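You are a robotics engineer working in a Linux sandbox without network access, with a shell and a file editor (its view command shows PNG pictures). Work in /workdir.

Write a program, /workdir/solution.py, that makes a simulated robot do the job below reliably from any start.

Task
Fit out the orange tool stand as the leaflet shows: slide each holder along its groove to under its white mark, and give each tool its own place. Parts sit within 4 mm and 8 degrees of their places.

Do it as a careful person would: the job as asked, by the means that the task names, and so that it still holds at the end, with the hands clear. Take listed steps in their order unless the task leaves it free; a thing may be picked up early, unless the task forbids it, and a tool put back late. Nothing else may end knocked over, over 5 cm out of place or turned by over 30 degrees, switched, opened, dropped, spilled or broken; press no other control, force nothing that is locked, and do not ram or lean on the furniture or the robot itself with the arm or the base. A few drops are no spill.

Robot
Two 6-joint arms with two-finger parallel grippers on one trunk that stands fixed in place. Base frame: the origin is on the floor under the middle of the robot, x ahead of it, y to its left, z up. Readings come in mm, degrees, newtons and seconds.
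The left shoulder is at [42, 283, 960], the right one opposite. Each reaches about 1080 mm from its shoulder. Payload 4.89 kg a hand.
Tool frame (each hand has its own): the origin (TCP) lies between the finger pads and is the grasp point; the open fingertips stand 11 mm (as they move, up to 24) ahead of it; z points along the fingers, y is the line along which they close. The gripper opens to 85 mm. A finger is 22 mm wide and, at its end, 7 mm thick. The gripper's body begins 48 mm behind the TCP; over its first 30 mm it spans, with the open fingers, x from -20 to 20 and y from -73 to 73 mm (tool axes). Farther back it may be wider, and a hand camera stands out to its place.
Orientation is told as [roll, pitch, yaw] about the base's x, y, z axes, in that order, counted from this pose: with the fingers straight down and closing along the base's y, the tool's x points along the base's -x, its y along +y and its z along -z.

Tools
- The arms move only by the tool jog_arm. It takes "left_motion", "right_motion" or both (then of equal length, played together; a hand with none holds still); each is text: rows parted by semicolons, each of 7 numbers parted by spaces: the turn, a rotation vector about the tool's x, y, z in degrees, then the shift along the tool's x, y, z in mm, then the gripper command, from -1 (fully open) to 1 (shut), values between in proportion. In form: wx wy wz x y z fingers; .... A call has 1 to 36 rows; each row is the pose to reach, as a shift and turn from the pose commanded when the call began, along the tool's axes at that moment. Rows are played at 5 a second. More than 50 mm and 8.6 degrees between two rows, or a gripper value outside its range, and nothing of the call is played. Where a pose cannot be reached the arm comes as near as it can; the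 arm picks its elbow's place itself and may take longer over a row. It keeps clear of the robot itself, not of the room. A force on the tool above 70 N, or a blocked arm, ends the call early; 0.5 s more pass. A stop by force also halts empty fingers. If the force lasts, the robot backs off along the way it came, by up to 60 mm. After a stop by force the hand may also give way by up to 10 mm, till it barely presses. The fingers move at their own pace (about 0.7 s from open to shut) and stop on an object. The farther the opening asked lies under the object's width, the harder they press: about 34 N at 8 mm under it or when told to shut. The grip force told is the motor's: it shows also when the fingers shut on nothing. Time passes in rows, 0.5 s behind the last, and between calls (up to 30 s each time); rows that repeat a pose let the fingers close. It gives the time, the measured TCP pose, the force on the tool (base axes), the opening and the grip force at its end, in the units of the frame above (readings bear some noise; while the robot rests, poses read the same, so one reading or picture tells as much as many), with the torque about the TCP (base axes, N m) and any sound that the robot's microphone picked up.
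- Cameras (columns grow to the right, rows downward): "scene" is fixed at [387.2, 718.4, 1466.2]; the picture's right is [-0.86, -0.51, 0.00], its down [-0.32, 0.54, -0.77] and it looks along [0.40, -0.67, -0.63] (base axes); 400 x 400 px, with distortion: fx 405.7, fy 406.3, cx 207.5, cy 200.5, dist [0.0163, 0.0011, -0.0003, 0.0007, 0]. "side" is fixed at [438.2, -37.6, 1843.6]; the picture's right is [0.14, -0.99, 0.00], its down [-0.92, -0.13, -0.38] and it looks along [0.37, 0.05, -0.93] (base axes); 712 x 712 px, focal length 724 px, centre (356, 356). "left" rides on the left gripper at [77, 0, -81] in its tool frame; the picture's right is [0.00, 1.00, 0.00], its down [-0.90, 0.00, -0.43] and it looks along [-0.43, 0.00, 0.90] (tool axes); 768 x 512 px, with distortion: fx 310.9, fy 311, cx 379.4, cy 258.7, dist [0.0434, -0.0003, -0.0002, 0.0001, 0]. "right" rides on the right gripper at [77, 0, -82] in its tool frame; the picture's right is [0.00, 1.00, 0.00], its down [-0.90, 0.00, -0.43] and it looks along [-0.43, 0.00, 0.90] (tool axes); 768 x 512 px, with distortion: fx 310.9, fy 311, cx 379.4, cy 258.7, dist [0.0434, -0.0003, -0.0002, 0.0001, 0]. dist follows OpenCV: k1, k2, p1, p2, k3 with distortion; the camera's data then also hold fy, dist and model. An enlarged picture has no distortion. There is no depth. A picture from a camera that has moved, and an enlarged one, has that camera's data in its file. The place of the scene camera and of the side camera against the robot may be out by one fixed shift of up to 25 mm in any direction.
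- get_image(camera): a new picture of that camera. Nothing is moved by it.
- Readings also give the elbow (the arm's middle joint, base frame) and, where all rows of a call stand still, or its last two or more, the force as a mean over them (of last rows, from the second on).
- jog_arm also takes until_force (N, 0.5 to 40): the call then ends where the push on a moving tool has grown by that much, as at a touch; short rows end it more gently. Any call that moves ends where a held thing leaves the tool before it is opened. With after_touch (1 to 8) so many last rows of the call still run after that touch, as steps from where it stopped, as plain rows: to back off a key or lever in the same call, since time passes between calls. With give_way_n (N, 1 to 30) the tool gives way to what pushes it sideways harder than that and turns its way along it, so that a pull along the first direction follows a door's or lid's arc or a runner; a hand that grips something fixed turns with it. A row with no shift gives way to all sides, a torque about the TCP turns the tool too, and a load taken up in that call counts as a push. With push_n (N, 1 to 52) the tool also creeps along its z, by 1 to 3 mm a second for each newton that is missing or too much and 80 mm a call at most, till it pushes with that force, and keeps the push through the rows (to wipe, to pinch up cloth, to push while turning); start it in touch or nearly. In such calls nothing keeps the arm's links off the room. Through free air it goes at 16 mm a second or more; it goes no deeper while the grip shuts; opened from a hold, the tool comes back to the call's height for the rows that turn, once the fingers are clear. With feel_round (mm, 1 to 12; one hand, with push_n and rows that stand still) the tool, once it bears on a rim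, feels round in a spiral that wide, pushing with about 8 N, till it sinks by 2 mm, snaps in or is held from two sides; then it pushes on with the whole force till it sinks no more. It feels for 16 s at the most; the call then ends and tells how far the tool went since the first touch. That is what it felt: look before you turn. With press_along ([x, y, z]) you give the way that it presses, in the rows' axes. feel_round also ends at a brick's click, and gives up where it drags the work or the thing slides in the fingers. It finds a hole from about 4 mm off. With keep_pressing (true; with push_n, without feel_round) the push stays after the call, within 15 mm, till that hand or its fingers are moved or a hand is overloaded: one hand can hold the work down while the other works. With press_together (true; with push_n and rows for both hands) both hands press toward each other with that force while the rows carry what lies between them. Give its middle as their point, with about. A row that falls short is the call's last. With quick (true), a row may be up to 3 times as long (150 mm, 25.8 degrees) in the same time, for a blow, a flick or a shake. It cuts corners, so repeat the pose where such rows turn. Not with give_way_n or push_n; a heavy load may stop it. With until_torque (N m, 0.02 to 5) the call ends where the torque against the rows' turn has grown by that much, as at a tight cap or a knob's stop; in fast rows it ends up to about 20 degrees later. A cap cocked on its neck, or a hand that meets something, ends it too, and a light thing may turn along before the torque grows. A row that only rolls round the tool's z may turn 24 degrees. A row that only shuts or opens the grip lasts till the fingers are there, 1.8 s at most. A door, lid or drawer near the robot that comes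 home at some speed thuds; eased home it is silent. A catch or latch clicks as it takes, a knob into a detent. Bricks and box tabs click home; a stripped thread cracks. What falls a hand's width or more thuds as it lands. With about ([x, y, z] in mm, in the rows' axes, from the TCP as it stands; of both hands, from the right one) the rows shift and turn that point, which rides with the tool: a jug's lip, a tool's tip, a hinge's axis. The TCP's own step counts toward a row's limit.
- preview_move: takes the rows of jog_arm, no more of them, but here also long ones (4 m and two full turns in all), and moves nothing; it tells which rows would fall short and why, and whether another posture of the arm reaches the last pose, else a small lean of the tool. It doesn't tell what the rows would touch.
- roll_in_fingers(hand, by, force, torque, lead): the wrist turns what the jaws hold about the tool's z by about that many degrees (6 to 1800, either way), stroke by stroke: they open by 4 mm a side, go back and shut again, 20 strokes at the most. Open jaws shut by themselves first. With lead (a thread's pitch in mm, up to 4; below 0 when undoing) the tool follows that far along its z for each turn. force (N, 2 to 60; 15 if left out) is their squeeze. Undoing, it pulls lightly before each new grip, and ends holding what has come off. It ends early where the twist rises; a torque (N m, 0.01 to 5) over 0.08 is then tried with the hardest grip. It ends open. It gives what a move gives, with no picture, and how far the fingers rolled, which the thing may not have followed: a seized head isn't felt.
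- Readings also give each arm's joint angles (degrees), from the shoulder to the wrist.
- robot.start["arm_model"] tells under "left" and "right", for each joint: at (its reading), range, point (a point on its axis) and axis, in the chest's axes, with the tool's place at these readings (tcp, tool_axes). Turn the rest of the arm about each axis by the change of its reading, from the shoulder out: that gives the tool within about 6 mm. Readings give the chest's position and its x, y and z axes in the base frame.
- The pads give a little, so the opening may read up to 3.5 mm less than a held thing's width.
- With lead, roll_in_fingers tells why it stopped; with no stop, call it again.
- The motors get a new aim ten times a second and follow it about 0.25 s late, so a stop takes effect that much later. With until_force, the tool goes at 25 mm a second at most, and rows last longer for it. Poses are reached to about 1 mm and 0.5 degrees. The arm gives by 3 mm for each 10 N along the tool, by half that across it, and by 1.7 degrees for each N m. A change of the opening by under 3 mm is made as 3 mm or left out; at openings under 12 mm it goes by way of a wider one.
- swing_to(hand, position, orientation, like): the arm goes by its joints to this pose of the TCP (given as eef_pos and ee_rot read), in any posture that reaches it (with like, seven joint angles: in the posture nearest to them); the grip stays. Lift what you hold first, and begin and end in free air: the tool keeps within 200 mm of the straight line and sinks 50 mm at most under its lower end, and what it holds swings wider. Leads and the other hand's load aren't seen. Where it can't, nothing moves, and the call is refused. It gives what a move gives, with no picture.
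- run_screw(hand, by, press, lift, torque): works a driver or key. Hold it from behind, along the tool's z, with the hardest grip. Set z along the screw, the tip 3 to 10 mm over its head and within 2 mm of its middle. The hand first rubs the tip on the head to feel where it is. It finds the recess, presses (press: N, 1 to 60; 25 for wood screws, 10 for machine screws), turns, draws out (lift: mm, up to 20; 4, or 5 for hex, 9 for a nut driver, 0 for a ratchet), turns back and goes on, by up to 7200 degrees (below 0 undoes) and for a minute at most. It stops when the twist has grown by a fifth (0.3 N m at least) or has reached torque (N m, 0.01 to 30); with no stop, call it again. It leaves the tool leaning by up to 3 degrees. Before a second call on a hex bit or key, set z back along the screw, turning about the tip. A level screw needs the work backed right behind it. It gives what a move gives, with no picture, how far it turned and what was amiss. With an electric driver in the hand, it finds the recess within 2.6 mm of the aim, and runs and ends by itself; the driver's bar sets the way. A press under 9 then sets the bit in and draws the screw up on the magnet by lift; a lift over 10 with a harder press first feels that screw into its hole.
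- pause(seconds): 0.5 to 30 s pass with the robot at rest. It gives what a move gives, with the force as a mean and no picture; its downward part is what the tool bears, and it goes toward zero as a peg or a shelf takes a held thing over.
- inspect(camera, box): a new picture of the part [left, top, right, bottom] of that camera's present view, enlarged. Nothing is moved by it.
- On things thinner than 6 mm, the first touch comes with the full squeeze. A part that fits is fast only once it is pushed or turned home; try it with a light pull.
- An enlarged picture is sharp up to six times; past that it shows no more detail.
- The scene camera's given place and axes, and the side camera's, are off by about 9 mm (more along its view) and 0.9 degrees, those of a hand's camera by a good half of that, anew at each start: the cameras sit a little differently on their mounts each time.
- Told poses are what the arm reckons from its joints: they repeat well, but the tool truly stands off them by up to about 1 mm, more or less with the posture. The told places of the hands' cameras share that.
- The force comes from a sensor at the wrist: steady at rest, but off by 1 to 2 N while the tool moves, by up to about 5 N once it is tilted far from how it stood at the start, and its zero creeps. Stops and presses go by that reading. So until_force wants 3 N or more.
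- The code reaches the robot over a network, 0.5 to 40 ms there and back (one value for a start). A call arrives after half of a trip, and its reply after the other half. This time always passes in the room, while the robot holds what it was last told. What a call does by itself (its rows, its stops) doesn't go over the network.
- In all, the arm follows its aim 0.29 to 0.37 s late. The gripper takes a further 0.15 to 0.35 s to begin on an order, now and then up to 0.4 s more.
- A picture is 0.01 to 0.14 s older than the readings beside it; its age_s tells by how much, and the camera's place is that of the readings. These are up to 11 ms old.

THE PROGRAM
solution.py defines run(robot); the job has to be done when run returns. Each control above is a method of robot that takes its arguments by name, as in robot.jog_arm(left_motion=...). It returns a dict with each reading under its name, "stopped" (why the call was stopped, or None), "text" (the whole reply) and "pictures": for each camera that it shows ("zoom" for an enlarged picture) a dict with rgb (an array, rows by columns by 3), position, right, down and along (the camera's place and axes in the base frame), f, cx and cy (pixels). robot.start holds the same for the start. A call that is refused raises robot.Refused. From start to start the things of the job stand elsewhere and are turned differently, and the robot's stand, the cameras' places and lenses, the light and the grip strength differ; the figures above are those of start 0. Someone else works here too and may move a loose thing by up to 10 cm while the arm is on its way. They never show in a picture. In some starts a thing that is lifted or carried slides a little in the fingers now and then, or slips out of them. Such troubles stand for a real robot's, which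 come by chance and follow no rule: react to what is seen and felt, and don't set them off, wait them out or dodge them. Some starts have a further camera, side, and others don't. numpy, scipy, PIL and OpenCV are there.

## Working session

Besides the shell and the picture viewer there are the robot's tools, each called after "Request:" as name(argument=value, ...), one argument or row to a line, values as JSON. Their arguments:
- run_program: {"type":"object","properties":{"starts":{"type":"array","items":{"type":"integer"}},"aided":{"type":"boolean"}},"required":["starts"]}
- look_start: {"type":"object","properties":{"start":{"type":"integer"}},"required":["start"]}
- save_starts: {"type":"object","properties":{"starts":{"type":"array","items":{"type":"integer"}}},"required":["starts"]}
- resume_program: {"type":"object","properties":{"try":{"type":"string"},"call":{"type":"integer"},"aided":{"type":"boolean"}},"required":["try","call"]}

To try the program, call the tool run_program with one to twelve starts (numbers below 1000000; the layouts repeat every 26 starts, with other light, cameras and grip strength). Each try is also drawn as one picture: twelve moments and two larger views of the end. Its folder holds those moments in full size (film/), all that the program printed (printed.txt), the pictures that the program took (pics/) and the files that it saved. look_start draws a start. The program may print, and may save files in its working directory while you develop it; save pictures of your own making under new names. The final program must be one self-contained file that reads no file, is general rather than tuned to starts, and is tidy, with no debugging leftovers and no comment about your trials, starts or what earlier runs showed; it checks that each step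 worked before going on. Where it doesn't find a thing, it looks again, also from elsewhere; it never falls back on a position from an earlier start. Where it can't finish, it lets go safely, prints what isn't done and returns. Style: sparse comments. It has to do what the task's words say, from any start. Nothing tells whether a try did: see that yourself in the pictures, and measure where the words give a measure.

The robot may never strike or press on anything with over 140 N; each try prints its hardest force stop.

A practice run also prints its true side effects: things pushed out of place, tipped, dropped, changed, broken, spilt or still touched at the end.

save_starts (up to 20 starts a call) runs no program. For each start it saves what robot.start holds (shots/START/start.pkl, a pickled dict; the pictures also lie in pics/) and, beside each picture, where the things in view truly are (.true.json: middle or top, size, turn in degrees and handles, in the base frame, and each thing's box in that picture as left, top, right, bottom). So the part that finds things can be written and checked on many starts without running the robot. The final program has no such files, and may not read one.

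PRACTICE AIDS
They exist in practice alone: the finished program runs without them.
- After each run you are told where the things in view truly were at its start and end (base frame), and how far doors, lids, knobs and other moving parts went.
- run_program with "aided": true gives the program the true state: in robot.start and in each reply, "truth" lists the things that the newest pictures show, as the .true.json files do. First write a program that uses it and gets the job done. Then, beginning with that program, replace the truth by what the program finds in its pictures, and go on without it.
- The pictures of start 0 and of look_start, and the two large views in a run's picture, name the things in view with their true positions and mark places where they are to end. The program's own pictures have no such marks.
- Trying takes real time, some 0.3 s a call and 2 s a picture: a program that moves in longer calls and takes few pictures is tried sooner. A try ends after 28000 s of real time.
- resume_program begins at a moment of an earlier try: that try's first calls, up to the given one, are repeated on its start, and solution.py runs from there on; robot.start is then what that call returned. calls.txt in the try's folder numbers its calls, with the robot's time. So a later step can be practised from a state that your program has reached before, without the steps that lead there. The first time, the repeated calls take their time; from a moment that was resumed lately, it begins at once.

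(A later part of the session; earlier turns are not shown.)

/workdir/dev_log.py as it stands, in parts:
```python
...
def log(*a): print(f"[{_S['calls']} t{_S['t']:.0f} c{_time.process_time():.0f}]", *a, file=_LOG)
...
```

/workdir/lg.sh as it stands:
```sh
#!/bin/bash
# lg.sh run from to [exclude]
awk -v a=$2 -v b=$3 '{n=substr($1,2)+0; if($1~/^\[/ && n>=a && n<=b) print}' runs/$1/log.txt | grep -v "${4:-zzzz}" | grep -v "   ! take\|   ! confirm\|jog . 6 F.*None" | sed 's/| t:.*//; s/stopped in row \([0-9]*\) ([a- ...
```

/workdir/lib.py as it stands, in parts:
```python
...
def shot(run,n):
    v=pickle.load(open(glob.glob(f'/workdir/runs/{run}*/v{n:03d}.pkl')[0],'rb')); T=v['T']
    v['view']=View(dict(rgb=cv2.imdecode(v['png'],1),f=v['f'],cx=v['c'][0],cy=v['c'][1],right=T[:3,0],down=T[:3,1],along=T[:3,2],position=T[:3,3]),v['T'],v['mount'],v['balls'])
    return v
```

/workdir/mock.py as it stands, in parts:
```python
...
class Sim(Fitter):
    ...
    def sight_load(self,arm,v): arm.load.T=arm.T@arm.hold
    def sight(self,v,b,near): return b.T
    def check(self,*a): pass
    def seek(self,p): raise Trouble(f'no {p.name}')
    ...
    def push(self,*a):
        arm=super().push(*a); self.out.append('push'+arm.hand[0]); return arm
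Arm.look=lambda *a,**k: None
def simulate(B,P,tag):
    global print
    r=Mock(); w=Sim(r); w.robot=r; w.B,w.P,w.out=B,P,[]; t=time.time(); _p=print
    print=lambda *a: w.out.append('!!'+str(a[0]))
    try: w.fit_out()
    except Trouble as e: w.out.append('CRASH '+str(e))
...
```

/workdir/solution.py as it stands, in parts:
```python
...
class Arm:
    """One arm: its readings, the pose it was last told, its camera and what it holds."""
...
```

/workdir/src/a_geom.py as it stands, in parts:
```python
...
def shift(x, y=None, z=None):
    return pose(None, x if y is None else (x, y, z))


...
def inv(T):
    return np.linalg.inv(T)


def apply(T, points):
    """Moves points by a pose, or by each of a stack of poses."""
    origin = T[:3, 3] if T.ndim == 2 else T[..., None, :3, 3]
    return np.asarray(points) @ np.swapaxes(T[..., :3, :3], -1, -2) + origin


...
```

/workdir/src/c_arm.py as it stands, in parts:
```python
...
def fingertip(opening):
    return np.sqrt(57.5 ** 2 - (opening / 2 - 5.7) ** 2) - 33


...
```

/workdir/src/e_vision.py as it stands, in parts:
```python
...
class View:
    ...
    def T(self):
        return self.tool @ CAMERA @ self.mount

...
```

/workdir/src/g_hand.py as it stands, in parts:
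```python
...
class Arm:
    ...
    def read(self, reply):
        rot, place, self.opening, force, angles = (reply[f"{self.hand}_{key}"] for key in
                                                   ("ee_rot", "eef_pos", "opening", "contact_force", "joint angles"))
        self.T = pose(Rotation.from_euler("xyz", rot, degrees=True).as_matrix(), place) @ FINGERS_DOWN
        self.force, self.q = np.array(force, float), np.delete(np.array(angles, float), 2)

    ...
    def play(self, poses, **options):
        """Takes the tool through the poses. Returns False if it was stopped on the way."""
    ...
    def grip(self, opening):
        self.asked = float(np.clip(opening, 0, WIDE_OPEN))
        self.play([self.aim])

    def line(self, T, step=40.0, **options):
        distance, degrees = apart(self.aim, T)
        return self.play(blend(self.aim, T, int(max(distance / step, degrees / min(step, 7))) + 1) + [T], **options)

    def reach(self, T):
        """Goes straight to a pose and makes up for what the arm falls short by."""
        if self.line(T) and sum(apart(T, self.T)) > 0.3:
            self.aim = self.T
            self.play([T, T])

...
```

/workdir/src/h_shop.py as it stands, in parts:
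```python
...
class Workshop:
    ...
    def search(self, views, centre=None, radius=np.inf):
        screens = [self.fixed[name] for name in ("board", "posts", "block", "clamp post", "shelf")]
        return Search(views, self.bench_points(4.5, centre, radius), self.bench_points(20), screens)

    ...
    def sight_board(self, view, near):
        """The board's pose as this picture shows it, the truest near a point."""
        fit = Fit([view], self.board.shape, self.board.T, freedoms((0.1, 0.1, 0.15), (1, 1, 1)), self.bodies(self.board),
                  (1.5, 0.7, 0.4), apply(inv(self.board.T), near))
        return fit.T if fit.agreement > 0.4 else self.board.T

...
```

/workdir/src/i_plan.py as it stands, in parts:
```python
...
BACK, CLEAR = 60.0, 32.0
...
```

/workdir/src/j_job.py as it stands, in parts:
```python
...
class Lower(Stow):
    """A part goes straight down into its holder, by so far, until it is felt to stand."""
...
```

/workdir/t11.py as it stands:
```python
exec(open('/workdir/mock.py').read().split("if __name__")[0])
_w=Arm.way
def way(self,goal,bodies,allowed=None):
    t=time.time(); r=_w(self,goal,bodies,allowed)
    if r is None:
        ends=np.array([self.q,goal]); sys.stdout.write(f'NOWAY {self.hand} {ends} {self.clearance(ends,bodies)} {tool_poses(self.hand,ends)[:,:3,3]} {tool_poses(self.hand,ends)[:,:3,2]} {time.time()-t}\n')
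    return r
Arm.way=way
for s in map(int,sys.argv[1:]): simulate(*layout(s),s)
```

```bash
cd /workdir && python3 - <<'E'
s=open('mock.py').read()
s=s.replace("""    def sight(self,v,b,near): return b.T
""","""    def sight_board(self,v,near): return self.board.T
    def sight_holder(self,v,h,near): return h.T
""")
s=s.replace("""        arm=super().push(*a); self.out.append('push'+arm.hand[0]); return arm
""","""        super().push(*a); self.out.append('push')
""")
s=s.replace("""Arm.look=lambda *a,**k: None
""","""Arm.look=lambda *a,**k: None
Arm.feel=lambda self,d: self.line(shift(45*d)@self.aim)
def _lower(self,shop,arm):
    tool=self.sight(shop,arm); arm.reach(tool(shift(0,0,self.depth+6)@self.place)); arm.line(tool(self.place),5)
Lower.deliver=_lower
""")
open('mock.py','w').write(s)
E
python3 build.py; cat build.py lib.py; (OMP_NUM_THREADS=1 timeout 550 python3 t11.py 0 2 > /tmp/a.txt 2>&1 &  OMP_NUM_THREADS=1 timeout 550 python3 t11.py 3 4 > /tmp/b.txt 2>&1; wait); cat /tmp/a.txt /tmp/b.txt
```

```text
1919 lines
import glob,sys
src=''.join(open(f).read() for f in sorted(glob.glob('/workdir/src/[a-k]_*.py')))
for extra in sys.argv[1:]: src+='\n\n'+open(extra).read()
open('/workdir/solution.py','w').write(src)
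print(len(src.splitlines()),'lines')
import glob,json,sys,time,os
for _f in sorted(glob.glob('/workdir/src/[a-k]_*.py')): exec(compile(open(_f).read(),_f,'exec'))
from mont import mont
MODELS=models(); SHAPES={k:m.shape for k,m in MODELS.items()}
np.set_printoptions(precision=2,suppress=True,linewidth=200)
def picture(f):
    j=json.load(open(f[:-4]+'.json')); j['rgb']=cv2.imread(f)[...,::-1]; return j
def overlay(view,shape,T,others=(),crop=True,size=500,flip=True):
    im=(255*(view.rgb[...,::-1]/255.)**0.7).astype(np.uint8).copy()
    i=shape.visible(apply(inv(T),view.T[:3,3])); P=apply(T,shape.points[i]); P=P[view.shows(P,others)]
    px=view.project(P)
    lo=np.maximum(px.min(0)-15,0).astype(int) if crop and len(px) else np.zeros(2,int); hi=np.minimum(px.max(0)+15,view.size).astype(int) if crop and len(px) else view.size
    s=size/max(hi-lo); im=cv2.resize(im[lo[1]:hi[1],lo[0]:hi[0]],None,fx=s,fy=s,interpolation=cv2.INTER_CUBIC)
    for p in (px-lo+0.5)*s-0.5: cv2.circle(im,(int(p[0]*16),int(p[1]*16)),14,(0,255,0),-1,cv2.LINE_AA,4)
    return im[::-1,::-1].copy() if flip else im
def six(T): return np.r_[np.degrees(rotvec(T)),T[:3,3]]
import pickle,tr
def survey(run):
    d=pickle.load(open(glob.glob(f'/workdir/runs/{run}/survey.pkl')[0],'rb')); M=d['mounts']; V=[]
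    for v in d['views']:
        T=v['told']; V.append(View(dict(rgb=cv2.imdecode(v['png'],1),f=v['f'],cx=v['c'][0],cy=v['c'][1],right=T[:3,0],down=T[:3,1],along=T[:3,2],position=T[:3,3]),T@inv(CAMERA),M[v['hand']],v['balls']))
    return V,M,d['board']
def truth(s):
    d={}
    for k in (s%26,s%26+26,s%26+52,s%26+78):
        for t in tr.truth(k): d[(t['name'],tuple(t['centre']))]=t
    return list(d.values())
def true_stand(s):
    c=[t for t in truth(s) if 'disc' in t['name']][0]['centre']; return shift(c[0]+95,c[1]+365,740)
STARTS=[0,1,2,3,4,5,6,8,9,10,11,12]
NAMES={'beech tool rack':'beech rack','walnut centre rack':'walnut rack','slatwall peg':'peg','black slatwall pocket':'pocket','red bradawl':'red tool','green scriber':'green tool','blue file':'blue tool','silver cone centre':'silver centre','black cup centre':'black centre','gold ring centre':'gold centre','small sanding disc':'disc','yellow tape roll':'tape','small cork block':'cork block'}
def true_poses(s,dz=0):
    out=[]
    for t in truth(s):
        n=NAMES.get(t['name'])
        if not n: continue
        R=turn(EZ,t['yaw']+90)
        if n=='peg': R=R@turn(EY,-5.4)
        if 'tool' in n: R=R@turn(EY,-90)@turn(EZ,90)
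        if n=='cork block': R=R@turn(EZ,-90)@turn(EX,90)@turn(EZ,90)
        if n=='disc': R=R@turn(EY,-90)
        out.append((n,shift(np.array(t['centre'])+[0,0,dz])@R@shift(-SHAPES[n].middle)))
    return out
def support(view,shape,T,others=(),size=300,flip=True):
    im=(255*(view.rgb[...,::-1]/255.)**0.7).astype(np.uint8).copy()
    m=Match(view,shape,T,others,1.25)
    if len(m.index)<2: return np.zeros((size,size,3),np.uint8)
    c=m.pull(apply(T,m.points),0.5)[2]; px=m.pixels
    lo=np.maximum(px.min(0)-15,0).astype(int); hi=np.minimum(px.max(0)+15,view.size).astype(int)
    s=size/max(hi-lo); im=cv2.resize(im[lo[1]:hi[1],lo[0]:hi[0]],None,fx=s,fy=s,interpolation=cv2.INTER_CUBIC)
    for p,k in zip((px-lo+0.5)*s-0.5,c): cv2.circle(im,(int(p[0]*16),int(p[1]*16)),20,(0,int(255*min(1,1.5*k)),int(255*min(1,2-2*k))),-1,cv2.LINE_AA,4)
    if flip: im=im[::-1,::-1].copy()
    cv2.putText(im,f'{m.weight@c/m.weight.sum():.2f} {m.weight.sum():.0f}',(3,14),0,0.5,(255,255,0),1)
    return im
def topview(bodies,B,balls=None,scale=0.62,label=''):
    W,H=int(1100*scale),int(560*scale); im=np.full((H,W,3),255,np.uint8)
    px=lambda P: np.int32(np.c_[(600-P[:,1])*scale,(260-P[:,0])*scale])
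    for b in bodies:
        for so in b.shape.solids:
            P=apply(inv(B)@b.T,so.corners); cv2.polylines(im,[cv2.convexHull(px(P))],True,(0,0,200) if isinstance(b,Part) else (90,90,90),1,cv2.LINE_AA)
        if isinstance(b,Part): cv2.putText(im,b.name[:3],tuple(map(int,px(apply(inv(B)@b.T,b.shape.middle)[None])[0])),0,0.35,(200,0,0),1)
    if balls is not None:
        P=apply(inv(B),balls[:,:3])
        for p,r in zip(px(P),balls[:,3]): cv2.circle(im,tuple(map(int,p)),int(r*scale),(0,160,0),1)
    cv2.putText(im,label,(3,14),0,0.5,(0,0,0),1)
    return im
def shot(run,n):
    v=pickle.load(open(glob.glob(f'/workdir/runs/{run}*/v{n:03d}.pkl')[0],'rb')); T=v['T']
    v['view']=View(dict(rgb=cv2.imdecode(v['png'],1),f=v['f'],cx=v['c'][0],cy=v['c'][1],right=T[:3,0],down=T[:3,1],along=T[:3,2],position=T[:3,3]),v['T'],v['mount'],v['balls'])
    return v
0 30s sim525 calls256 cork:r1 >[ 114 -391] outer:l2 >[-220  -69] pocket:r3 cork:r2 walnut:l2 push gold:l2 black:l4 silver:l5 beech:l1 >[-199  366] beech:l2 push blue:l1 green:l3 red:l3 inner:r4 outer:r3 tape:r2 disc:r2 push !!Not done: the inner peg, because the inner peg is 4 mm and 4 degrees off its place. !!Not done: the outer peg, because the outer peg is 4 mm and 4 degrees off its place.  LEFT []
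2 29s sim530 calls257 pocket:r0 >[-222 -103] black:r1 >[-229 -236] inner:l2 >[125 359] pocket:l3 cork:l2 walnut:l1 push gold:l2 black:l4 silver:l5 beech:l2 push blue:l1 green:l2 red:l2 inner:l4 outer:l4 tape:l2 disc:r3 push !!Not done: the inner peg, because the inner peg is 4 mm and 4 degrees off its place. !!Not done: the outer peg, because the outer peg is 4 mm and 4 degrees off its place.  LEFT []
3 18s sim461 calls226 pocket:r3 >[-217 -249] pocket:r4 cork:l4 walnut:l2 push gold:l2 black:l4 silver:l5 beech:l2 push blue:l1 green:l2 red:l2 inner:r4 outer:r4 tape:r2 disc:r3 push !!Not done: the inner peg, because the inner peg is 4 mm and 4 degrees off its place. !!Not done: the outer peg, because the outer peg is 4 mm and 4 degrees off its place.  LEFT []
4 23s sim482 calls239 pocket:r2 >[-198 -158] cork:r1 >[  -6 -395] pocket:r3 cork:r2 walnut:l2 push gold:l2 black:l4 silver:l5 beech:l2 push blue:l3 green:l3 red:l3 inner:r4 outer:r4 tape:r2 disc:r3 push !!Not done: the inner peg, because the inner peg is 4 mm and 4 degrees off its place. !!Not done: the outer peg, because the outer peg is 4 mm and 4 degrees off its place.  LEFT []
```

```bash
cd /workdir && python3 build.py dev_log.py && cp -r src src_bak_015
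```

```text
1982 lines
```

Request:
run_program(
  starts=[0,2,3,4],
)

```text
start 0: the program ran to its end; ended at 970 s after 490 calls; force stops 0; side effects: none; picture: runs/015_start0/film.png
truly, at the start (base frame, mm): beech tool rack middle [761.0, 350.0, 766.0], turned -112.0 degrees; walnut centre rack middle [638.0, 399.0, 766.0], turned 64.0 degrees; slatwall peg middle [663.0, 14.0, 763.0], turned -104.0 degrees; slatwall peg middle [796.0, -136.0, 763.0], turned -85.0 degrees; black slatwall pocket middle [702.0, -225.0, 766.0], turned -130.0 degrees; red bradawl middle [812.0, -36.0, 751.0], turned -111.0 degrees; green scriber middle [733.0, 207.0, 751.0], turned -90.0 degrees; blue file middle [739.0, 140.0, 751.0], turned -95.0 degrees; silver cone centre middle [685.0, 251.0, 780.0], turned 176.0 degrees; black cup centre middle [904.0, 299.0, 779.0], turned 125.0 degrees; gold ring centre middle [770.0, 451.0, 777.0], turned 123.0 degrees; small sanding disc middle [783.0, -365.0, 795.0], turned -90.0 degrees; yellow tape roll middle [656.0, -357.0, 752.0], turned 137.0 degrees; small cork block middle [842.0, -244.0, 754.0], turned 3.0 degrees
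truly, at the end (base frame, mm): beech tool rack middle [859.0, 160.0, 933.0], turned -90.0 degrees; walnut centre rack middle [859.0, 35.0, 855.0], turned -90.0 degrees; slatwall peg middle [850.0, -75.0, 933.0], turned -90.0 degrees; slatwall peg middle [850.0, -179.0, 933.0], turned -90.0 degrees; black slatwall pocket middle [859.0, -125.0, 777.0], turned -90.0 degrees; red bradawl middle [850.0, 198.0, 936.0], turned 89.0 degrees; green scriber middle [850.0, 161.0, 929.0], turned 117.0 degrees; blue file middle [850.0, 123.0, 924.0], turned 150.0 degrees; silver cone centre middle [850.0, 72.0, 857.0], turned 144.0 degrees; black cup centre middle [850.0, 36.0, 857.0], turned 145.0 degrees; gold ring centre middle [851.0, -3.0, 855.0], turned 125.0 degrees; small sanding disc middle [865.0, -75.0, 916.0], turned -91.0 degrees; yellow tape roll middle [859.0, -179.0, 903.0], turned 94.0 degrees; small cork block middle [857.0, -126.0, 789.0], turned 90.0 degrees
Not done: the green tool, because the green tool is 2 mm and 27 degrees off its place.

start 2: the program ran to its end; ended at 1109 s after 544 calls; force stops 0; side effects: none; picture: runs/015_start2/film.png
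truly, at the start (base frame, mm): beech tool rack middle [757.0, 454.0, 766.0], turned -82.0 degrees; walnut centre rack middle [661.0, 457.0, 766.0], turned -79.0 degrees; slatwall peg middle [804.0, -25.0, 763.0], turned -77.0 degrees; slatwall peg middle [739.0, 63.0, 763.0], turned -71.0 degrees; black slatwall pocket middle [903.0, -182.0, 766.0], turned 162.0 degrees; red bradawl middle [703.0, 129.0, 751.0], turned -90.0 degrees; green scriber middle [722.0, 276.0, 751.0], turned -78.0 degrees; blue file middle [727.0, 193.0, 751.0], turned -97.0 degrees; silver cone centre middle [645.0, 341.0, 780.0], turned -92.0 degrees; black cup centre middle [836.0, 37.0, 779.0], turned 176.0 degrees; gold ring centre middle [912.0, 366.0, 777.0], turned 4.0 degrees; small sanding disc middle [783.0, -265.0, 795.0], turned -90.0 degrees; yellow tape roll middle [687.0, -226.0, 752.0], turned -31.0 degrees; small cork block middle [720.0, -105.0, 754.0], turned 14.0 degrees; walnut segment middle [660.0, 614.0, 751.0], turned -87.0 degrees
truly, at the end (base frame, mm): beech tool rack middle [859.0, 259.0, 933.0], turned -90.0 degrees; walnut centre rack middle [859.0, 135.0, 855.0], turned -90.0 degrees; slatwall peg middle [850.0, -78.0, 933.0], turned -90.0 degrees; slatwall peg middle [850.0, 26.0, 933.0], turned -90.0 degrees; black slatwall pocket middle [859.0, -25.0, 777.0], turned -90.0 degrees; red bradawl middle [850.0, 298.0, 936.0], turned 90.0 degrees; green scriber middle [849.0, 259.0, 929.0], turned 90.0 degrees; blue file middle [851.0, 222.0, 924.0], turned 150.0 degrees; silver cone centre middle [850.0, 173.0, 857.0], turned -167.0 degrees; black cup centre middle [850.0, 136.0, 857.0], turned 93.0 degrees; gold ring centre middle [851.0, 98.0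, 855.0], turned 98.0 degrees; small sanding disc middle [865.0, 27.0, 916.0], turned -89.0 degrees; yellow tape roll middle [858.0, -77.0, 903.0], turned 82.0 degrees; small cork block middle [856.0, -25.0, 789.0], turned -91.0 degrees

start 3: the program ran to its end; ended at 915 s after 460 calls; force stops 0; side effects: none; picture: runs/015_start3/film.png
truly, at the start (base frame, mm): beech tool rack middle [813.0, 300.0, 766.0], turned 87.0 degrees; walnut centre rack middle [695.0, 327.0, 766.0], turned 76.0 degrees; slatwall peg middle [773.0, -46.0, 763.0], turned -94.0 degrees; slatwall peg middle [752.0, -164.0, 763.0], turned -74.0 degrees; black slatwall pocket middle [1024.0, -266.0, 766.0], turned 84.0 degrees; red bradawl middle [751.0, 37.0, 751.0], turned -84.0 degrees; green scriber middle [747.0, 189.0, 751.0], turned -74.0 degrees; blue file middle [801.0, 108.0, 751.0], turned -97.0 degrees; silver cone centre middle [907.0, 219.0, 780.0], turned -150.0 degrees; black cup centre middle [967.0, 370.0, 779.0], turned -164.0 degrees; gold ring centre middle [787.0, 437.0, 777.0], turned -73.0 degrees; small sanding disc middle [833.0, -365.0, 795.0], turned -90.0 degrees; yellow tape roll middle [710.0, -362.0, 752.0], turned 3.0 degrees; small cork block middle [826.0, -258.0, 754.0], turned 9.0 degrees
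truly, at the end (base frame, mm): beech tool rack middle [909.0, 161.0, 933.0], turned -90.0 degrees; walnut centre rack middle [909.0, 36.0, 855.0], turned -90.0 degrees; slatwall peg middle [900.0, -76.0, 933.0], turned -90.0 degrees; slatwall peg middle [900.0, -179.0, 933.0], turned -90.0 degrees; black slatwall pocket middle [909.0, -126.0, 777.0], turned -90.0 degrees; red bradawl middle [899.0, 199.0, 936.0], turned 90.0 degrees; green scriber middle [899.0, 160.0, 929.0], turned 90.0 degrees; blue file middle [900.0, 123.0, 924.0], turned 150.0 degrees; silver cone centre middle [900.0, 73.0, 857.0], turned 163.0 degrees; black cup centre middle [900.0, 36.0, 857.0], turned 161.0 degrees; gold ring centre middle [901.0, -3.0, 855.0], turned -75.0 degrees; small sanding disc middle [915.0, -75.0, 916.0], turned -97.0 degrees; yellow tape roll middle [911.0, -179.0, 902.0], turned 88.0 degrees; small cork block middle [906.0, -126.0, 789.0], turned -90.0 degrees

start 4: the program ran to its end; ended at 848 s after 446 calls; force stops 0; side effects: none; picture: runs/015_start4/film.png
truly, at the start (base frame, mm): beech tool rack middle [794.0, 439.0, 766.0], turned -78.0 degrees; walnut centre rack middle [710.0, 454.0, 766.0], turned -88.0 degrees; slatwall peg middle [839.0, 59.0, 763.0], turned -92.0 degrees; slatwall peg middle [714.0, 36.0, 763.0], turned -92.0 degrees; black slatwall pocket middle [1030.0, -186.0, 766.0], turned 85.0 degrees; red bradawl middle [758.0, 143.0, 751.0], turned -91.0 degrees; green scriber middle [817.0, 255.0, 751.0], turned -79.0 degrees; blue file middle [774.0, 194.0, 751.0], turned -90.0 degrees; silver cone centre middle [745.0, 321.0, 780.0], turned 21.0 degrees; black cup centre middle [823.0, 567.0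, 779.0], turned -7.0 degrees; gold ring centre middle [1049.0, 399.0, 777.0], turned 167.0 degrees; small sanding disc middle [833.0, -265.0, 795.0], turned -90.0 degrees; yellow tape roll middle [723.0, -235.0, 752.0], turned -112.0 degrees; small cork block middle [863.0, -168.0, 754.0], turned -1.0 degrees
truly, at the end (base frame, mm): beech tool rack middle [909.0, 260.0, 933.0], turned -90.0 degrees; walnut centre rack middle [909.0, 135.0, 855.0], turned -90.0 degrees; slatwall peg middle [900.0, 25.0, 933.0], turned -90.0 degrees; slatwall peg middle [900.0, -78.0, 933.0], turned -90.0 degrees; black slatwall pocket middle [909.0, -25.0, 777.0], turned -90.0 degrees; red bradawl middle [900.0, 297.0, 936.0], turned 90.0 degrees; green scriber middle [900.0, 260.0, 929.0], turned 111.0 degrees; blue file middle [901.0, 221.0, 924.0], turned 151.0 degrees; silver cone centre middle [900.0, 172.0, 857.0], turned -10.0 degrees; black cup centre middle [900.0, 135.0, 857.0], turned -75.0 degrees; gold ring centre middle [901.0, 97.0, 855.0], turned -173.0 degrees; small sanding disc middle [916.0, 26.0, 916.0], turned -91.0 degrees; yellow tape roll middle [908.0, -76.0, 902.0], turned 90.0 degrees; small cork block middle [907.0, -25.0, 789.0], turned 90.0 degrees
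Not done: the green tool, because the green tool is 1 mm and 24 degrees off its place.
```

View /workdir/runs/015_start0/film.png

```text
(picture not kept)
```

```bash
cd /workdir; cp -r src src_bak_015ok; for s in 0 2 3 4; do echo == $s; grep -n "  ! \|sound\|seek\|Trace" runs/015_start$s/log.txt | grep -v "! take\|! confirm" | cut -c1-150; done; ls runs/015_start0/film runs/015_start0 | head -40
```

```text
== 0
81:[72 t173 c43]   ! bring the pocket left the fingers
82:[72 t173 c43]   ! do the pocket left the fingers
84:[72 t173 c43]  seek pocket
443:[413 t847 c74]   ! bring the tape left the fingers
444:[413 t847 c74]   ! do the tape left the fingers
446:[413 t847 c74]  seek tape
544:[477 t960 c82]   ! do the green tool is 1 mm and 16 degrees off its place
550:[478 t960 c82]   ! do the green tool is 1 mm and 21 degrees off its place
556:[479 t960 c83]   ! do the green tool is 1 mm and 26 degrees off its place
562:[480 t960 c83]   ! do the green tool is 1 mm and 27 degrees off its place
568:[481 t960 c83]   ! do the green tool is 1 mm and 27 degrees off its place
574:[482 t960 c83]   ! do the green tool is 2 mm and 27 degrees off its place
== 2
159:[140 t308 c54]   ! do the walnut rack has moved
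342:[317 t645 c69]   ! do the green tool left the fingers
344:[317 t645 c69]  seek green tool
377:[352 t710 c72]   ! do the red tool left the fingers
379:[352 t710 c72]  seek red tool
483:[441 t929 c78]   ! do the outer peg does not enter its groove
499:[451 t948 c80]   ! do the outer peg has moved
== 3
275:[247 t522 c52]   ! do the green tool left the fingers
277:[247 t522 c52]  seek green tool
289:[259 t540 c53]   ! do the green tool left the fingers
291:[259 t540 c53]  seek green tool
323:[294 t611 c56]   ! do the fingers missed the red tool
442:[400 t811 c65]   ! do the disc left the fingers
444:[400 t811 c65]  seek disc
== 4
308:[282 t565 c52]   ! do the green tool is 2 mm and 15 degrees off its place
314:[283 t565 c53]   ! do the green tool is 2 mm and 20 degrees off its place
320:[284 t565 c53]   ! do the green tool is 2 mm and 21 degrees off its place
326:[285 t565 c53]   ! do the green tool is 2 mm and 21 degrees off its place
332:[286 t565 c53]   ! do the green tool is 2 mm and 21 degrees off its place
338:[287 t565 c53]   ! do the green tool is 2 mm and 21 degrees off its place
450:[385 t756 c62]   ! do the disc left the fingers
452:[385 t756 c62]  seek disc
531:[432 t834 c68]   ! do the green tool is 1 mm and 23 degrees off its place
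537:[433 t834 c68]   ! do the green tool is 1 mm and 23 degrees off its place
543:[434 t834 c68]   ! do the green tool is 1 mm and 24 degrees off its place
549:[435 t834 c68]   ! do the green tool is 1 mm and 24 degrees off its place
555:[436 t834 c68]   ! do the green tool is 1 mm and 24 degrees off its place
561:[437 t834 c69]   ! do the green tool is 1 mm and 24 degrees off its place
runs/015_start0:
calls.txt
film
film.png
log.txt
pics
printed.txt
solution.py
v001.pkl
v002.pkl
v003.pkl
v004.pkl
v005.pkl
v006.pkl
v007.pkl
v008.pkl
v009.pkl
v010.pkl
v011.pkl
v012.pkl
v013.pkl
v014.pkl
v015.pkl
v016.pkl
v017.pkl
v018.pkl
v019.pkl
v020.pkl
v021.pkl
v022.pkl
v023.pkl
v024.pkl
v025.pkl
v026.pkl
v027.pkl
v028.pkl
v029.pkl
v030.pkl
v031.pkl
v032.pkl
```

```bash
cd /workdir && echo ==0; ./lg.sh 015_start0 60 90; echo; ./lg.sh 015_start0 403 425; echo ==2; ./lg.sh 015_start2 305 365 "jog . [345] F.*None"
```

```text
==0
[60 jog r 3 F [0. 0.2 0.9] op 12.9 stop 17
[60 let_go outer peg [-191.71 -87.7 -0.81]
[62 put outer peg [666.17 -67.79 762.81] [-2.07 -5.21 -43.26 -191.35 -87.89 0.15]
[62 take pocket right cost 2.8 w 62.0 z [0.38 -0.32 -0.87] x [-0.67 0.55 -0.5 ]
[64 look 19 r
[64 find pocket 0.73
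[64 confirm pocket [-0.04 0.3 0.01 1.77 0.02 -0.51] 0.73
[71 held 62.0 [-0.1 -0.6 -3. ]
[71 bring
[72 jog r None F [0.2 0.5 -2.7] op 51.2 stop 9: the held thing left the tool; the comma
[72 ! bring the pocket left the fingers
[72 ! do the pocket left the fingers
[72 DO pocket
[72 seek pocket
[75 look 20 r
[77 look 21 r
[77 find pocket 0.70
[77 found pocket [802.08 -267.06 764.82] [-0. 0.01 9.51 -59.13 -264.12 -0.54]
[77 take pocket right cost 2.7 w 51.5 z [0. -0. -1.] x [-0.17 0.99 -0. ]
[79 look 22 r
[79 find pocket 0.67
[79 confirm pocket [0.5 0.65 0.46 -0.04 -0.47 0.06] 0.79
[86 held 51.2 [-0.4 0.2 -1.2]
[86 set_down
[87 look 23 r
[87 hold [0.07 0.03 -0.07 -0.08 0.14 0.11] 1 0.72 best 0.72/207
[90 look 24 r
[90 hold [0.03 -0.21 0.3 0.3 -0.06 -0.46] 1 0.74 best 0.74/207

[405 look 82 r
[405 find tape 0.81
[405 confirm tape [0.06 0.44 -0.09 0.27 -0.28 0.22] 0.91
[412 held 75.9 [0.5 -0.3 -2.2]
[412 bring
[413 jog r None F [0.2 -0.3 -2.6] op 65.3 stop 10: the held thing left the tool; the comm
[413 ! bring the tape left the fingers
[413 ! do the tape left the fingers
[413 DO tape
[413 seek tape
[415 look 83 r
[417 look 84 r
[417 find tape 0.74
[417 found tape [723.32 -351.24 750.76] [-0. 0.01 1.28 -155.48 -351.26 11.16]
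[417 take tape right cost 2.1 w 76 z [0.26 0.01 -0.97] x [-0.97 -0.02 -0.26]
[419 look 85 r
[419 find tape 0.49
[419 confirm tape [-0.04 -0.82 -0.05 0.24 0.15 0.36] 0.85
==2
[305 jog l 3 F [-1.2 -1.6 0.6] op 24.8 stop 5
[305 let_go blue tool [-29.1 122.18 191.33]
[309 look 63 l
[309 board [-0.6 0.59 -0.31] 0.60/397
[309 holder beech rack -0.7 1 0.86 best 0.86/173
[309 check blue tool [0.67 0.29 0.34] [0.81 0.65] 0.75/100
[309 DO green tool
[309 take green tool left cost 2.0 w 24.6 z [-0. -0. -1.] x [0.98 0.21 -0. ]
[311 look 64 l
[311 find green tool 0.50
[311 confirm green tool [-0.09 -0.06 0.03 -0.18 -0.15 0.23] 0.68
[317 jog l None F [-0.2 0.2 -1.4] op 11.5 stop 4: the held thing left the tool; the comman
[317 ! do the green tool left the fingers
[317 DO green tool
[317 seek green tool
[319 look 65 l
[321 look 66 l
[321 find green tool 0.53
[321 found green tool [722.04 276.12 750.01] [74.59 -60.26 -60.27 -157.14 176.09 10.3 ]
[321 take green tool left cost 2.9 w 24.6 z [0.25 0.05 -0.97] x [-0.94 -0.2 -0.26]
[323 look 67 l
[323 find green tool 0.56
[323 confirm green tool [-0.22 -0.24 -0.07 -0.04 0.05 -0.62] 0.74
[330 held 24.8 [-0.2 -0.4 -1.1]
[330 bring
[332 at z [0.84 -0.48 -0.23] x [0.2 -0.13 0.97]
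[333 look 68 l
[333 hold [0.46 1.21 -0.09 0.91 0.08 -3.43] 1 0.68 best 0.68/94
[333 board [-1.32 0.08 -0.21] 0.61/597
[333 holder beech rack 0.2 1 0.76 best 0.76/82
[338 jog l 3 F [-1.5 -0.2 0. ] op 24.8 stop 5
[338 let_go green tool [-29.76 160.46 191.6 ]
[342 look 69 l
[342 board [-0.95 0.14 -0.07] 0.66/852
[342 holder beech rack -0.1 1 0.84 best 0.84/174
[342 check green tool [-0.98 0.23 2.13] [2.35 1.57] 0.76/95
[342 DO red tool
[342 take red tool left cost 2.5 w 24.6 z [-0. -0. -1.] x [1. 0.01 -0. ]
[346 look 70 l
[346 find red tool 0.42
[346 confirm red tool [0.07 -0.3 -0.05 -0.44 -0.17 0.04] 0.71
[352 jog l None F [-0.2 -0.2 -0.6] op 11.2 stop 3: the held thing left the tool; the comman
[352 ! do the red tool left the fingers
[352 DO red tool
[352 seek red tool
[354 look 71 l
[357 look 72 l
[357 find red tool 0.53
[357 found red tool [702.8 129.52 749.15] [69.35 -69.17 -69.18 -168.89 29.61 9.43]
[357 take red tool left cost 3.2 w 24.6 z [0.26 0. -0.97] x [-0.97 -0. -0.26]
[359 look 73 l
[359 find red tool 0.64
[359 confirm red tool [0.19 -0.06 0.54 -0.51 0.27 -1.67] 0.77
```

```bash
cd /workdir && echo ==3; ./lg.sh 015_start3 236 300 "jog . [345] F.*None"; echo; ./lg.sh 015_start3 390 425; echo ==4; ./lg.sh 015_start4 376 410
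```

```text
==3
[239 look 50 l
[239 board [-0.75 -0.96 -1.2 ] 0.51/383
[239 holder beech rack 0.9 1 0.71 best 0.71/181
[239 check blue tool [0.02 0.18 1.47] [1.48 1.46] 0.74/97
[239 DO green tool
[239 take green tool left cost 2.1 w 24.6 z [-0. -0. -1.] x [0.96 0.28 -0. ]
[241 look 51 l
[241 find green tool 0.45
[241 confirm green tool [0.26 0.81 -0.04 -0.39 -0.55 0.39] 0.62
[247 jog l None F [0.2 -0.3 -0.4] op 10.8 stop 4: the held thing left the tool; the comman
[247 ! do the green tool left the fingers
[247 DO green tool
[247 seek green tool
[249 look 52 l
[251 look 53 l
[251 find green tool 0.65
[251 found green tool [745.87 189.5 749.94] [76.67 -56.24 -56.24 -183.43 188.86 9.93]
[251 take green tool left cost 3.6 w 24.6 z [-0. -0. -1.] x [0.95 0.3 -0. ]
[253 look 54 l
[253 find green tool 0.50
[253 confirm green tool [-0.09 -0.17 0.03 -0.14 -0.2 0.57] 0.70
[259 jog l None F [-0.6 -0.5 0. ] op 10.4 stop 4: the held thing left the tool; the comman
[259 ! do the green tool left the fingers
[259 DO green tool
[259 seek green tool
[261 look 55 l
[264 look 56 l
[264 find green tool 0.48
[264 found green tool [746.27 189.65 749.67] [76.74 -56.1 -56.1 -183.03 189.01 9.67]
[264 take green tool left cost 3.8 w 24.6 z [0.48 0.15 -0.87] x [0.83 0.26 0.5 ]
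[267 look 57 l
[267 find green tool 0.66
[267 confirm green tool [0.27 -0.37 0.06 0.28 -0.24 0.38] 0.79
[274 held 24.8 [1.8 -4.1 -2.1]
[274 bring
[275 at z [0.76 -0.44 -0.48] x [-0.41 0.25 -0.88]
[276 look 58 l
[276 hold [0.16 -2.34 0.15 1.23 -0.07 -1.03] 1 0.69 best 0.69/144
[276 board [0.01 -0.88 -0.8 ] 0.60/636
[276 holder beech rack 0.4 1 0.83 best 0.83/68
[281 jog l 3 F [1.7 -4.5 -2.2] op 24.8 stop 8
[281 let_go green tool [-28.18 158.54 189.52]
[285 look 59 l
[285 board [-0.74 -1.15 -0.42] 0.57/715
[285 holder beech rack 1.6 1 0.83 best 0.83/181
[285 check green tool [0.22 -1.74 0.02] [1.75 0.36] 0.74/135
[285 DO red tool
[285 take red tool left cost 1.8 w 24.6 z [-0. -0. -1.] x [0.99 0.1 -0. ]
[287 look 60 l
[287 find red tool 0.33
[287 confirm red tool [0.53 0.03 -0.03 0.52 -0.42 0.14] 0.66
[294 ! do the fingers missed the red tool
[294 DO red tool
[294 take red tool left cost 2.9 w 24.6 z [0.51 0.05 -0.86] x [-0.86 -0.09 -0.51]
[297 look 61 l
[297 find red tool 0.64
[297 confirm red tool [-0.59 -0.11 -0.04 0.17 -0.45 -0.81] 0.75

[390 pushed [2.84 -0.01 0.07]
[392 look 79 r
[392 board [-1.91 0.79 -0.71] 0.47/540
[392 holder outer peg -1.7 1 0.72 best 0.72/63
[392 check tape [0.91 0.58 -1.1 ] [1.54 0.92] 0.83/141
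[392 DO disc
[392 take disc right cost 2.1 w 12 z [-0. 0.89 -0.45] x [-0. -0.45 -0.89]
[394 look 80 r
[394 find disc 0.34
[394 confirm disc [0.29 0.28 0.12 -0.06 1.46 -0.55] 0.80
[400 jog r None F [-1.1 1.7 0.1] op 0.0 stop 4: the held thing left the tool; the comma
[400 ! do the disc left the fingers
[400 DO disc
[400 seek disc
[403 look 81 r
[405 look 82 r
[405 find disc 0.29
[407 look 83 r
[407 find disc 0.30
[409 look 84 r
[412 look 85 r
[412 find disc 0.64
[412 found disc [833.64 -368.9 792.44] [126.6 3.43 126.46 -94.14 -369.23 52.48]
[412 take disc right cost 2.4 w 12 z [-0.01 0.85 -0.53] x [0.01 -0.53 -0.85]
[414 look 86 r
[414 find disc 0.40
[414 confirm disc [-1.34 0.4 0.33 -0.14 -2.27 0.35] 0.72
[421 held 12.1 [-0.3 2.1 0.8]
[421 bring
[423 at z [0.03 0.5 -0.86] x [-0.01 0.86 0.5 ]
[424 look 87 r
[424 hold [-0.15 -2.79 0.35 -0.12 0.08 -2.57] 1 0.64 best 0.64/43
[424 board [-0.67 -0.42 0.23] 0.43/570
[424 holder inner peg -0.8 1 0.82 best 0.82/162
==4
[377 look 80 r
[377 board [-1.56 -0.07 -0.38] 0.50/433
[377 holder outer peg -0.0 1 0.80 best 0.80/64
[377 check tape [-0.32 1.65 -0.67] [1.81 0.39] 0.88/127
[377 DO disc
[377 take disc right cost 2.7 w 12 z [0. 0.81 -0.59] x [0. -0.59 -0.81]
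[379 look 81 r
[379 find disc 0.29
[379 confirm disc [-0.03 0.22 0.39 -0.28 0.89 0.23] 0.80
[385 jog r None F [-3.3 -0.8 -1.7] op 0.0 stop 4: the held thing left the tool; the comma
[385 ! do the disc left the fingers
[385 DO disc
[385 seek disc
[387 look 82 r
[389 look 83 r
[389 find disc 0.32
[391 look 84 r
[391 find disc 0.40
[391 found disc [833.11 -265.86 794.86] [2.86 -90.21 -2.76 -95.75 -365.21 55.15]
[391 take disc right cost 2.8 w 12 z [0. 0.9 -0.44] x [-0. 0.44 0.9 ]
[394 look 85 r
[394 find disc 0.20
[394 confirm disc [-0.97 -0.12 -2.15 -0.02 -0.29 -0. ] 0.65
[401 held 11.9 [-3.5 -1.1 -2.5]
[401 bring
[402 at z [0.02 0.5 -0.86] x [-0.02 0.86 0.5 ]
[403 look 86 r
[403 hold [0.35 1.36 -0.07 -0.56 0.05 -1.34] 1 0.72 best 0.72/43
[403 board [-0.45 -0.72 0.31] 0.51/538
[403 holder inner peg 0.6 1 0.86 best 0.86/164
[406 jog r 4 F [-2.3 -0.8 -1.7] op 11.9 None
[407 jog r 4 F [-2.3 -0.5 -1.1] op 11.9 None
[408 jog r 3 F [-2.2 -0.6 0.5] op 11.9 stop 5
[408 let_go disc [-42.8 -74.84 176.35]
```

```bash
cd /workdir && sed -n '241,248p;287,295p;394,401p' runs/015_start3/calls.txt | cut -c1-330; head -3 runs/015_start3/log.txt >/dev/null; grep -h "survey" runs/015_start*/log.txt
```

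```text
241 511.7 s inspect
242 513.9 s jog_arm
243 515.0 s jog_arm
244 516.1 s jog_arm
245 518.8 s jog_arm
246 521.0 s jog_arm
247 522.2 s jog_arm
248 524.3 s jog_arm
287 596.8 s inspect
288 599.0 s jog_arm
289 600.1 s jog_arm
290 601.2 s jog_arm
291 604.0 s jog_arm
292 606.3 s jog_arm
293 608.9 s jog_arm
294 610.8 s jog_arm
295 615.8 s jog_arm
394 801.4 s inspect
395 803.5 s jog_arm
396 804.6 s jog_arm
397 805.7 s jog_arm
398 808.4 s jog_arm
399 810.0 s jog_arm
400 811.3 s jog_arm
401 816.1 s jog_arm
[29 t60 c32] survey [  0.    -0.01  -0.   878.84   0.   739.63] [-0.36 -0.26  0.07  1.74  4.97  0.46] [-0.36  0.32  0.24 -1.61 -0.68  8.58] 
[27 t51 c34] survey [ -0.    -0.    -0.   878.68  99.91 739.73] [-0.03 -0.22  0.03 -5.41  3.09  0.07] [-0.24  0.28 -0.15 -0.38 -0.65 -4.14] 
[28 t53 c33] survey [  0.    -0.01  -0.11 928.47   0.15 740.01] [-0.55  0.15 -0.13 -3.86  1.03  7.  ] [ 0.16 -0.19 -0.07 -0.61 -1.06 -4.2 ] 
[29 t56 c32] survey [  0.    -0.01  -0.02 928.97  99.32 739.75] [ -0.18   0.35   0.11   2.62   1.78 -13.29] [ 0.05 -0.37 -0.   -0.74  0.38  9.31] 
```

```bash
cd /workdir && cat > t15.py <<'E'
exec(open('/workdir/lib.py').read())
import re
# depth of each pick from the look before it
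for run in sys.argv[1:]:
    L=open(f'/workdir/runs/{run}/log.txt').read().splitlines()
    for i,l in enumerate(L):
        m=re.search(r' take (.*) (left|right) cost',l)
        if not m or '!' in l: continue
        n=int(re.search(r'look (\d+)',L[i+1]).group(1)) if 'look' in L[i+1] else None
        if n is None: continue
        v=shot(run,n); name=m.group(1); T=v['parts'][name][0]
        hand=inv(T)@v['T']@shift(0,0,BACK); w=float(re.search(r' w ([\d.]+)',l).group(1))
        out=next((x for x in L[i+1:] if 'held' in x or '!' in x),'')
        tip=apply(hand,(0,0,fingertip(w)))
        G=v['T']@shift(0,0,BACK); low=apply(G,[(11,0,fingertip(w)),(-11,0,fingertip(w))])[:,2].min()
        print(run[-2:],name,'tip',tip,'z',hand[:3,2],'low',round(low-740,1),out.split(']',1)[1][:50])
E
python3 t15.py 015_start0 015_start2 015_start3 015_start4 | grep "tool\|disc\|tape\|pocket"
```

```text
t0 pocket tip [-24.9    0.44  17.31] z [ 0.5   0.   -0.87] low 10.9    held 62.0 [-0.1 -0.6 -3. ]
t0 pocket tip [-17.06  -0.31  18.44] z [ 0.  0. -1.] low 17.5    held 51.2 [-0.4  0.2 -1.2]
t0 pocket tip [-24.88   0.25  16.73] z [ 0.5  -0.   -0.87] low 10.8    held 62.0 [-0.3 -0.5  0.1]
t0 blue tool tip [-1.65 -3.9  49.  ] z [-0.01 -0.97 -0.26] low 4.9    held 24.8 [-0.2  0.7 -1.6]
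t0 green tool tip [-0.31 -1.2  48.98] z [ 0.   -0.97 -0.26] low 7.5    held 24.8 [-0.2  0.9 -1.4]
t0 red tool tip [-0.13 -0.74 49.48] z [-0.   -0.87 -0.5 ] low 4.3    held 24.8 [-1.3 -0.2 -2.2]
t0 tape tip [ 1.13  1.34 -2.2 ] z [ 0.25  0.07 -0.97] low 6.6    held 75.9 [ 0.5 -0.3 -2.2]
t0 tape tip [ 0.29 -0.68 -0.86] z [ 0.26 -0.   -0.97] low 7.0    held 75.9 [ 0.3 -0.3 -2.7]
t0 disc tip [35.99 -6.56  0.16] z [-0.5   0.86 -0.  ] low 77.8    held 11.9 [ 2.  -1.7 -0.9]
t2 pocket tip [-27.44  -0.41  14.72] z [-0.71 -0.   -0.71] low 6.3    held 62.0 [ 0.2  0.4 -0.5]
t2 pocket tip [-23.6   -0.44  17.95] z [ 0.5   0.   -0.87] low 12.2    held 62.0 [ 1.5 -0.6 -0.7]
t2 blue tool tip [ 0.35 -3.82 48.95] z [ 0.   -0.97 -0.26] low 4.1    held 24.8 [-0.6 -0.8 -1.1]
t2 green tool tip [-0.73  0.07 36.51] z [-0. -1.  0.] low 10.5     jog l None F [-0.2  0.2 -1.4] op 11.5 stopped 
t2 green tool tip [-0.1  -0.67 49.12] z [ 0.   -0.97 -0.26] low 6.5    held 24.8 [-0.2 -0.4 -1.1]
t2 red tool tip [ 0.23 -0.51 35.  ] z [-0. -1. -0.] low 10.2     jog l None F [-0.2 -0.2 -0.6] op 11.2 stopped 
t2 red tool tip [-0.5  -0.7  35.92] z [-0.   -0.97 -0.26] low 5.6    held 24.8 [ 0.  -0.1 -1.5]
t2 tape tip [ 0.47 -0.52 -0.5 ] z [ 0.26 -0.   -0.97] low 8.9    held 72.5 [ 0.  -0.2 -1.5]
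t2 disc tip [28.46 15.69 -0.59] z [-0.71 -0.71  0.  ] low 78.6    held 12.1 [-0.3 -0.4 -1.9]
t3 pocket tip [-27.89  -2.89  13.78] z [-0.28 -0.11 -0.95] low 10.3    held 64.1 [-0.8  0.6 -1.1]
t3 pocket tip [-24.44   0.2   16.96] z [ 0.5  -0.   -0.87] low 11.4    held 61.9 [ 0.5  0.  -0.7]
t3 blue tool tip [-1.49 -3.94 48.29] z [-0.01 -0.97 -0.26] low 5.1    held 25.2 [ 0.8 -2.2 -1.4]
t3 green tool tip [-0.02 -1.39 34.31] z [ 0.   -1.   -0.01] low 9.9     jog l None F [ 0.2 -0.3 -0.4] op 10.8 stopped 
t3 green tool tip [ 0.35 -1.26 36.16] z [ 0. -1.  0.] low 8.7     jog l None F [-0.6 -0.5  0. ] op 10.4 stopped 
t3 green tool tip [-0.69 -0.77 49.06] z [-0.   -0.86 -0.5 ] low 3.4    held 24.8 [ 1.8 -4.1 -2.1]
t3 red tool tip [-0.85 -0.32 37.42] z [-0. -1.  0.] low 11.8    ! take the fingers missed the red tool
t3 red tool tip [ 0.39 -0.77 50.08] z [ 0.01 -0.87 -0.5 ] low 4.9    held 24.8 [ 0.8 -3.7 -2.6]
t3 tape tip [ 1.89 -0.36 -1.69] z [ 0.25  0.07 -0.97] low 7.5    held 75.2 [ 0.3  0.2 -1.1]
t3 disc tip [37.5  -8.85 -0.23] z [-0.5   0.86  0.  ] low 82.0     jog r None F [-1.1  1.7  0.1] op 0.0 stopped i
t3 disc tip [ 0.   37.16 -1.61] z [-0.5  -0.86  0.01] low 44.6    held 12.1 [-0.3  2.1  0.8]
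t4 pocket tip [-23.75  -1.05  12.22] z [-0.38 -0.09 -0.92] low 7.5    held 64.4 [-1.   0.1 -0.5]
t4 pocket tip [-24.22  -0.62  18.01] z [ 0.5  -0.01 -0.87] low 12.2    held 62.1 [-1.   0.4 -1.1]
t4 blue tool tip [-0.47 -1.08 50.56] z [ 0.   -0.97 -0.25] low 6.8    held 24.9 [-0.7 -0.3  0.5]
t4 green tool tip [-0.77 -0.64 35.93] z [-0.   -0.97 -0.26] low 7.4    held 24.9 [-0.1 -0.1  0.7]
t4 red tool tip [ 0.64 -0.77 34.5 ] z [ 0.   -0.97 -0.26] low 7.1    held 24.9 [-0.6 -0.2  0.6]
t4 tape tip [ 0.47 -0.43 -0.49] z [ 0.23  0.13 -0.97] low 8.3    held 73.1 [-0.9 -0.1 -0.7]
t4 disc tip [40.55  0.75  0.8 ] z [-0.71  0.71 -0.  ] low 86.0     jog r None F [-3.3 -0.8 -1.7] op 0.0 stopped i
t4 disc tip [ 32.7  -15.91   0.84] z [-0.5   0.87  0.  ] low 76.6    held 11.9 [-3.5 -1.1 -2.5]
```

```bash
cd /workdir && sed -n '378,386p' runs/015_start4/calls.txt; cat > dev_x.py <<'E'
def run(robot):
    np.set_printoptions(precision=2, suppress=True, linewidth=200)
    arm = Arm(robot, 'right', None); arm.asked = 26
    print(arm.T[:3, 3], arm.opening, arm.force)
    robot.get_image(camera='right')
    arm.grip(1); print('shut', arm.T[:3, 3], arm.opening, arm.force)
    robot.get_image(camera='right')
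    arm.play([arm.aim] * 5); print('wait', arm.T[:3, 3], arm.opening, arm.force)
    for k in range(10):
        arm.line(shift(0, 0, 3) @ arm.aim); print(k, arm.T[:3, 3], arm.opening, arm.force)
        if k % 3 == 0: robot.get_image(camera='right')
E
python3 build.py dev_x.py
```

```text
378 746.5 s jog_arm
379 746.5 s inspect
380 748.5 s jog_arm
381 749.6 s jog_arm
382 750.7 s jog_arm
383 753.3 s jog_arm
384 754.8 s jog_arm
385 756.0 s jog_arm
386 758.5 s jog_arm
1932 lines
```

Request:
resume_program(
  try="015_start4",
  call=383,
)

```text
start 4: the program ran to its end; ended at 767 s after 18 calls; force stops 0; side effects: ts disc is still touched; picture: runs/016_start4/film.png
truly, at the start (base frame, mm): beech tool rack middle [794.0, 439.0, 766.0], turned -78.0 degrees; walnut centre rack middle [710.0, 454.0, 766.0], turned -88.0 degrees; slatwall peg middle [839.0, 59.0, 763.0], turned -92.0 degrees; slatwall peg middle [714.0, 36.0, 763.0], turned -92.0 degrees; black slatwall pocket middle [1030.0, -186.0, 766.0], turned 85.0 degrees; red bradawl middle [758.0, 143.0, 751.0], turned -91.0 degrees; green scriber middle [817.0, 255.0, 751.0], turned -79.0 degrees; blue file middle [774.0, 194.0, 751.0], turned -90.0 degrees; silver cone centre middle [745.0, 321.0, 780.0], turned 21.0 degrees; black cup centre middle [823.0, 567.0, 779.0], turned -7.0 degrees; gold ring centre middle [1049.0, 399.0, 777.0], turned 167.0 degrees; small sanding disc middle [833.0, -265.0, 795.0], turned -90.0 degrees; yellow tape roll middle [723.0, -235.0, 752.0], turned -112.0 degrees; small cork block middle [863.0, -168.0, 754.0], turned -1.0 degrees
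truly, at the end (base frame, mm): beech tool rack middle [909.0, 260.0, 933.0], turned -90.0 degrees; walnut centre rack middle [909.0, 135.0, 855.0], turned -90.0 degrees; slatwall peg middle [900.0, 25.0, 933.0], turned -90.0 degrees; slatwall peg middle [900.0, -78.0, 933.0], turned -90.0 degrees; black slatwall pocket middle [909.0, -25.0, 777.0], turned -90.0 degrees; red bradawl middle [900.0, 297.0, 936.0], turned 90.0 degrees; green scriber middle [900.0, 260.0, 929.0], turned 111.0 degrees; blue file middle [901.0, 221.0, 924.0], turned 151.0 degrees; silver cone centre middle [900.0, 172.0, 857.0], turned -10.0 degrees; black cup centre middle [900.0, 135.0, 857.0], turned -75.0 degrees; gold ring centre middle [901.0, 97.0, 855.0], turned -173.0 degrees; small sanding disc middle [833.0, -265.0, 818.0], turned -90.0 degrees; yellow tape roll middle [908.0, -76.0, 902.0], turned 90.0 degrees; small cork block middle [907.0, -25.0, 789.0], turned 90.0 degrees
[ 832.8 -289.3  847.9] 26.1 [-3.3 -1.1 -1.1]
shut [ 832.9 -289.3  848.4] 11.9 [-2.9 -0.8 -0.2]
wait [ 833.  -289.4  848.8] 11.9 [-3.6 -0.9  0.7]
0 [ 832.9 -289.3  851. ] 11.9 [-3.7 -0.9 -2.6]
1 [ 833.1 -289.5  854.6] 11.9 [-3.1 -1.4 -1. ]
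2 [ 833.2 -289.1  857.1] 11.9 [-3.6 -1.4 -2.4]
3 [ 833.1 -289.2  860.1] 11.9 [-3.  -0.6 -2.5]
4 [ 833.1 -289.2  863. ] 11.9 [-3.3 -1.4 -2.7]
5 [ 833.1 -289.2  865.9] 11.9 [-3.7 -0.2 -2.9]
6 [ 833.1 -289.1  869.2] 11.9 [-3.6 -0.8 -2.1]
7 [ 833.2 -289.2  872.1] 11.9 [-3.5 -0.9 -2.2]
8 [ 833.1 -289.1  875.1] 11.9 [-3.5 -1.6 -2. ]
9 [ 833.1 -288.7  878.2] 11.9 [-3.8 -1.5 -2.8]
```

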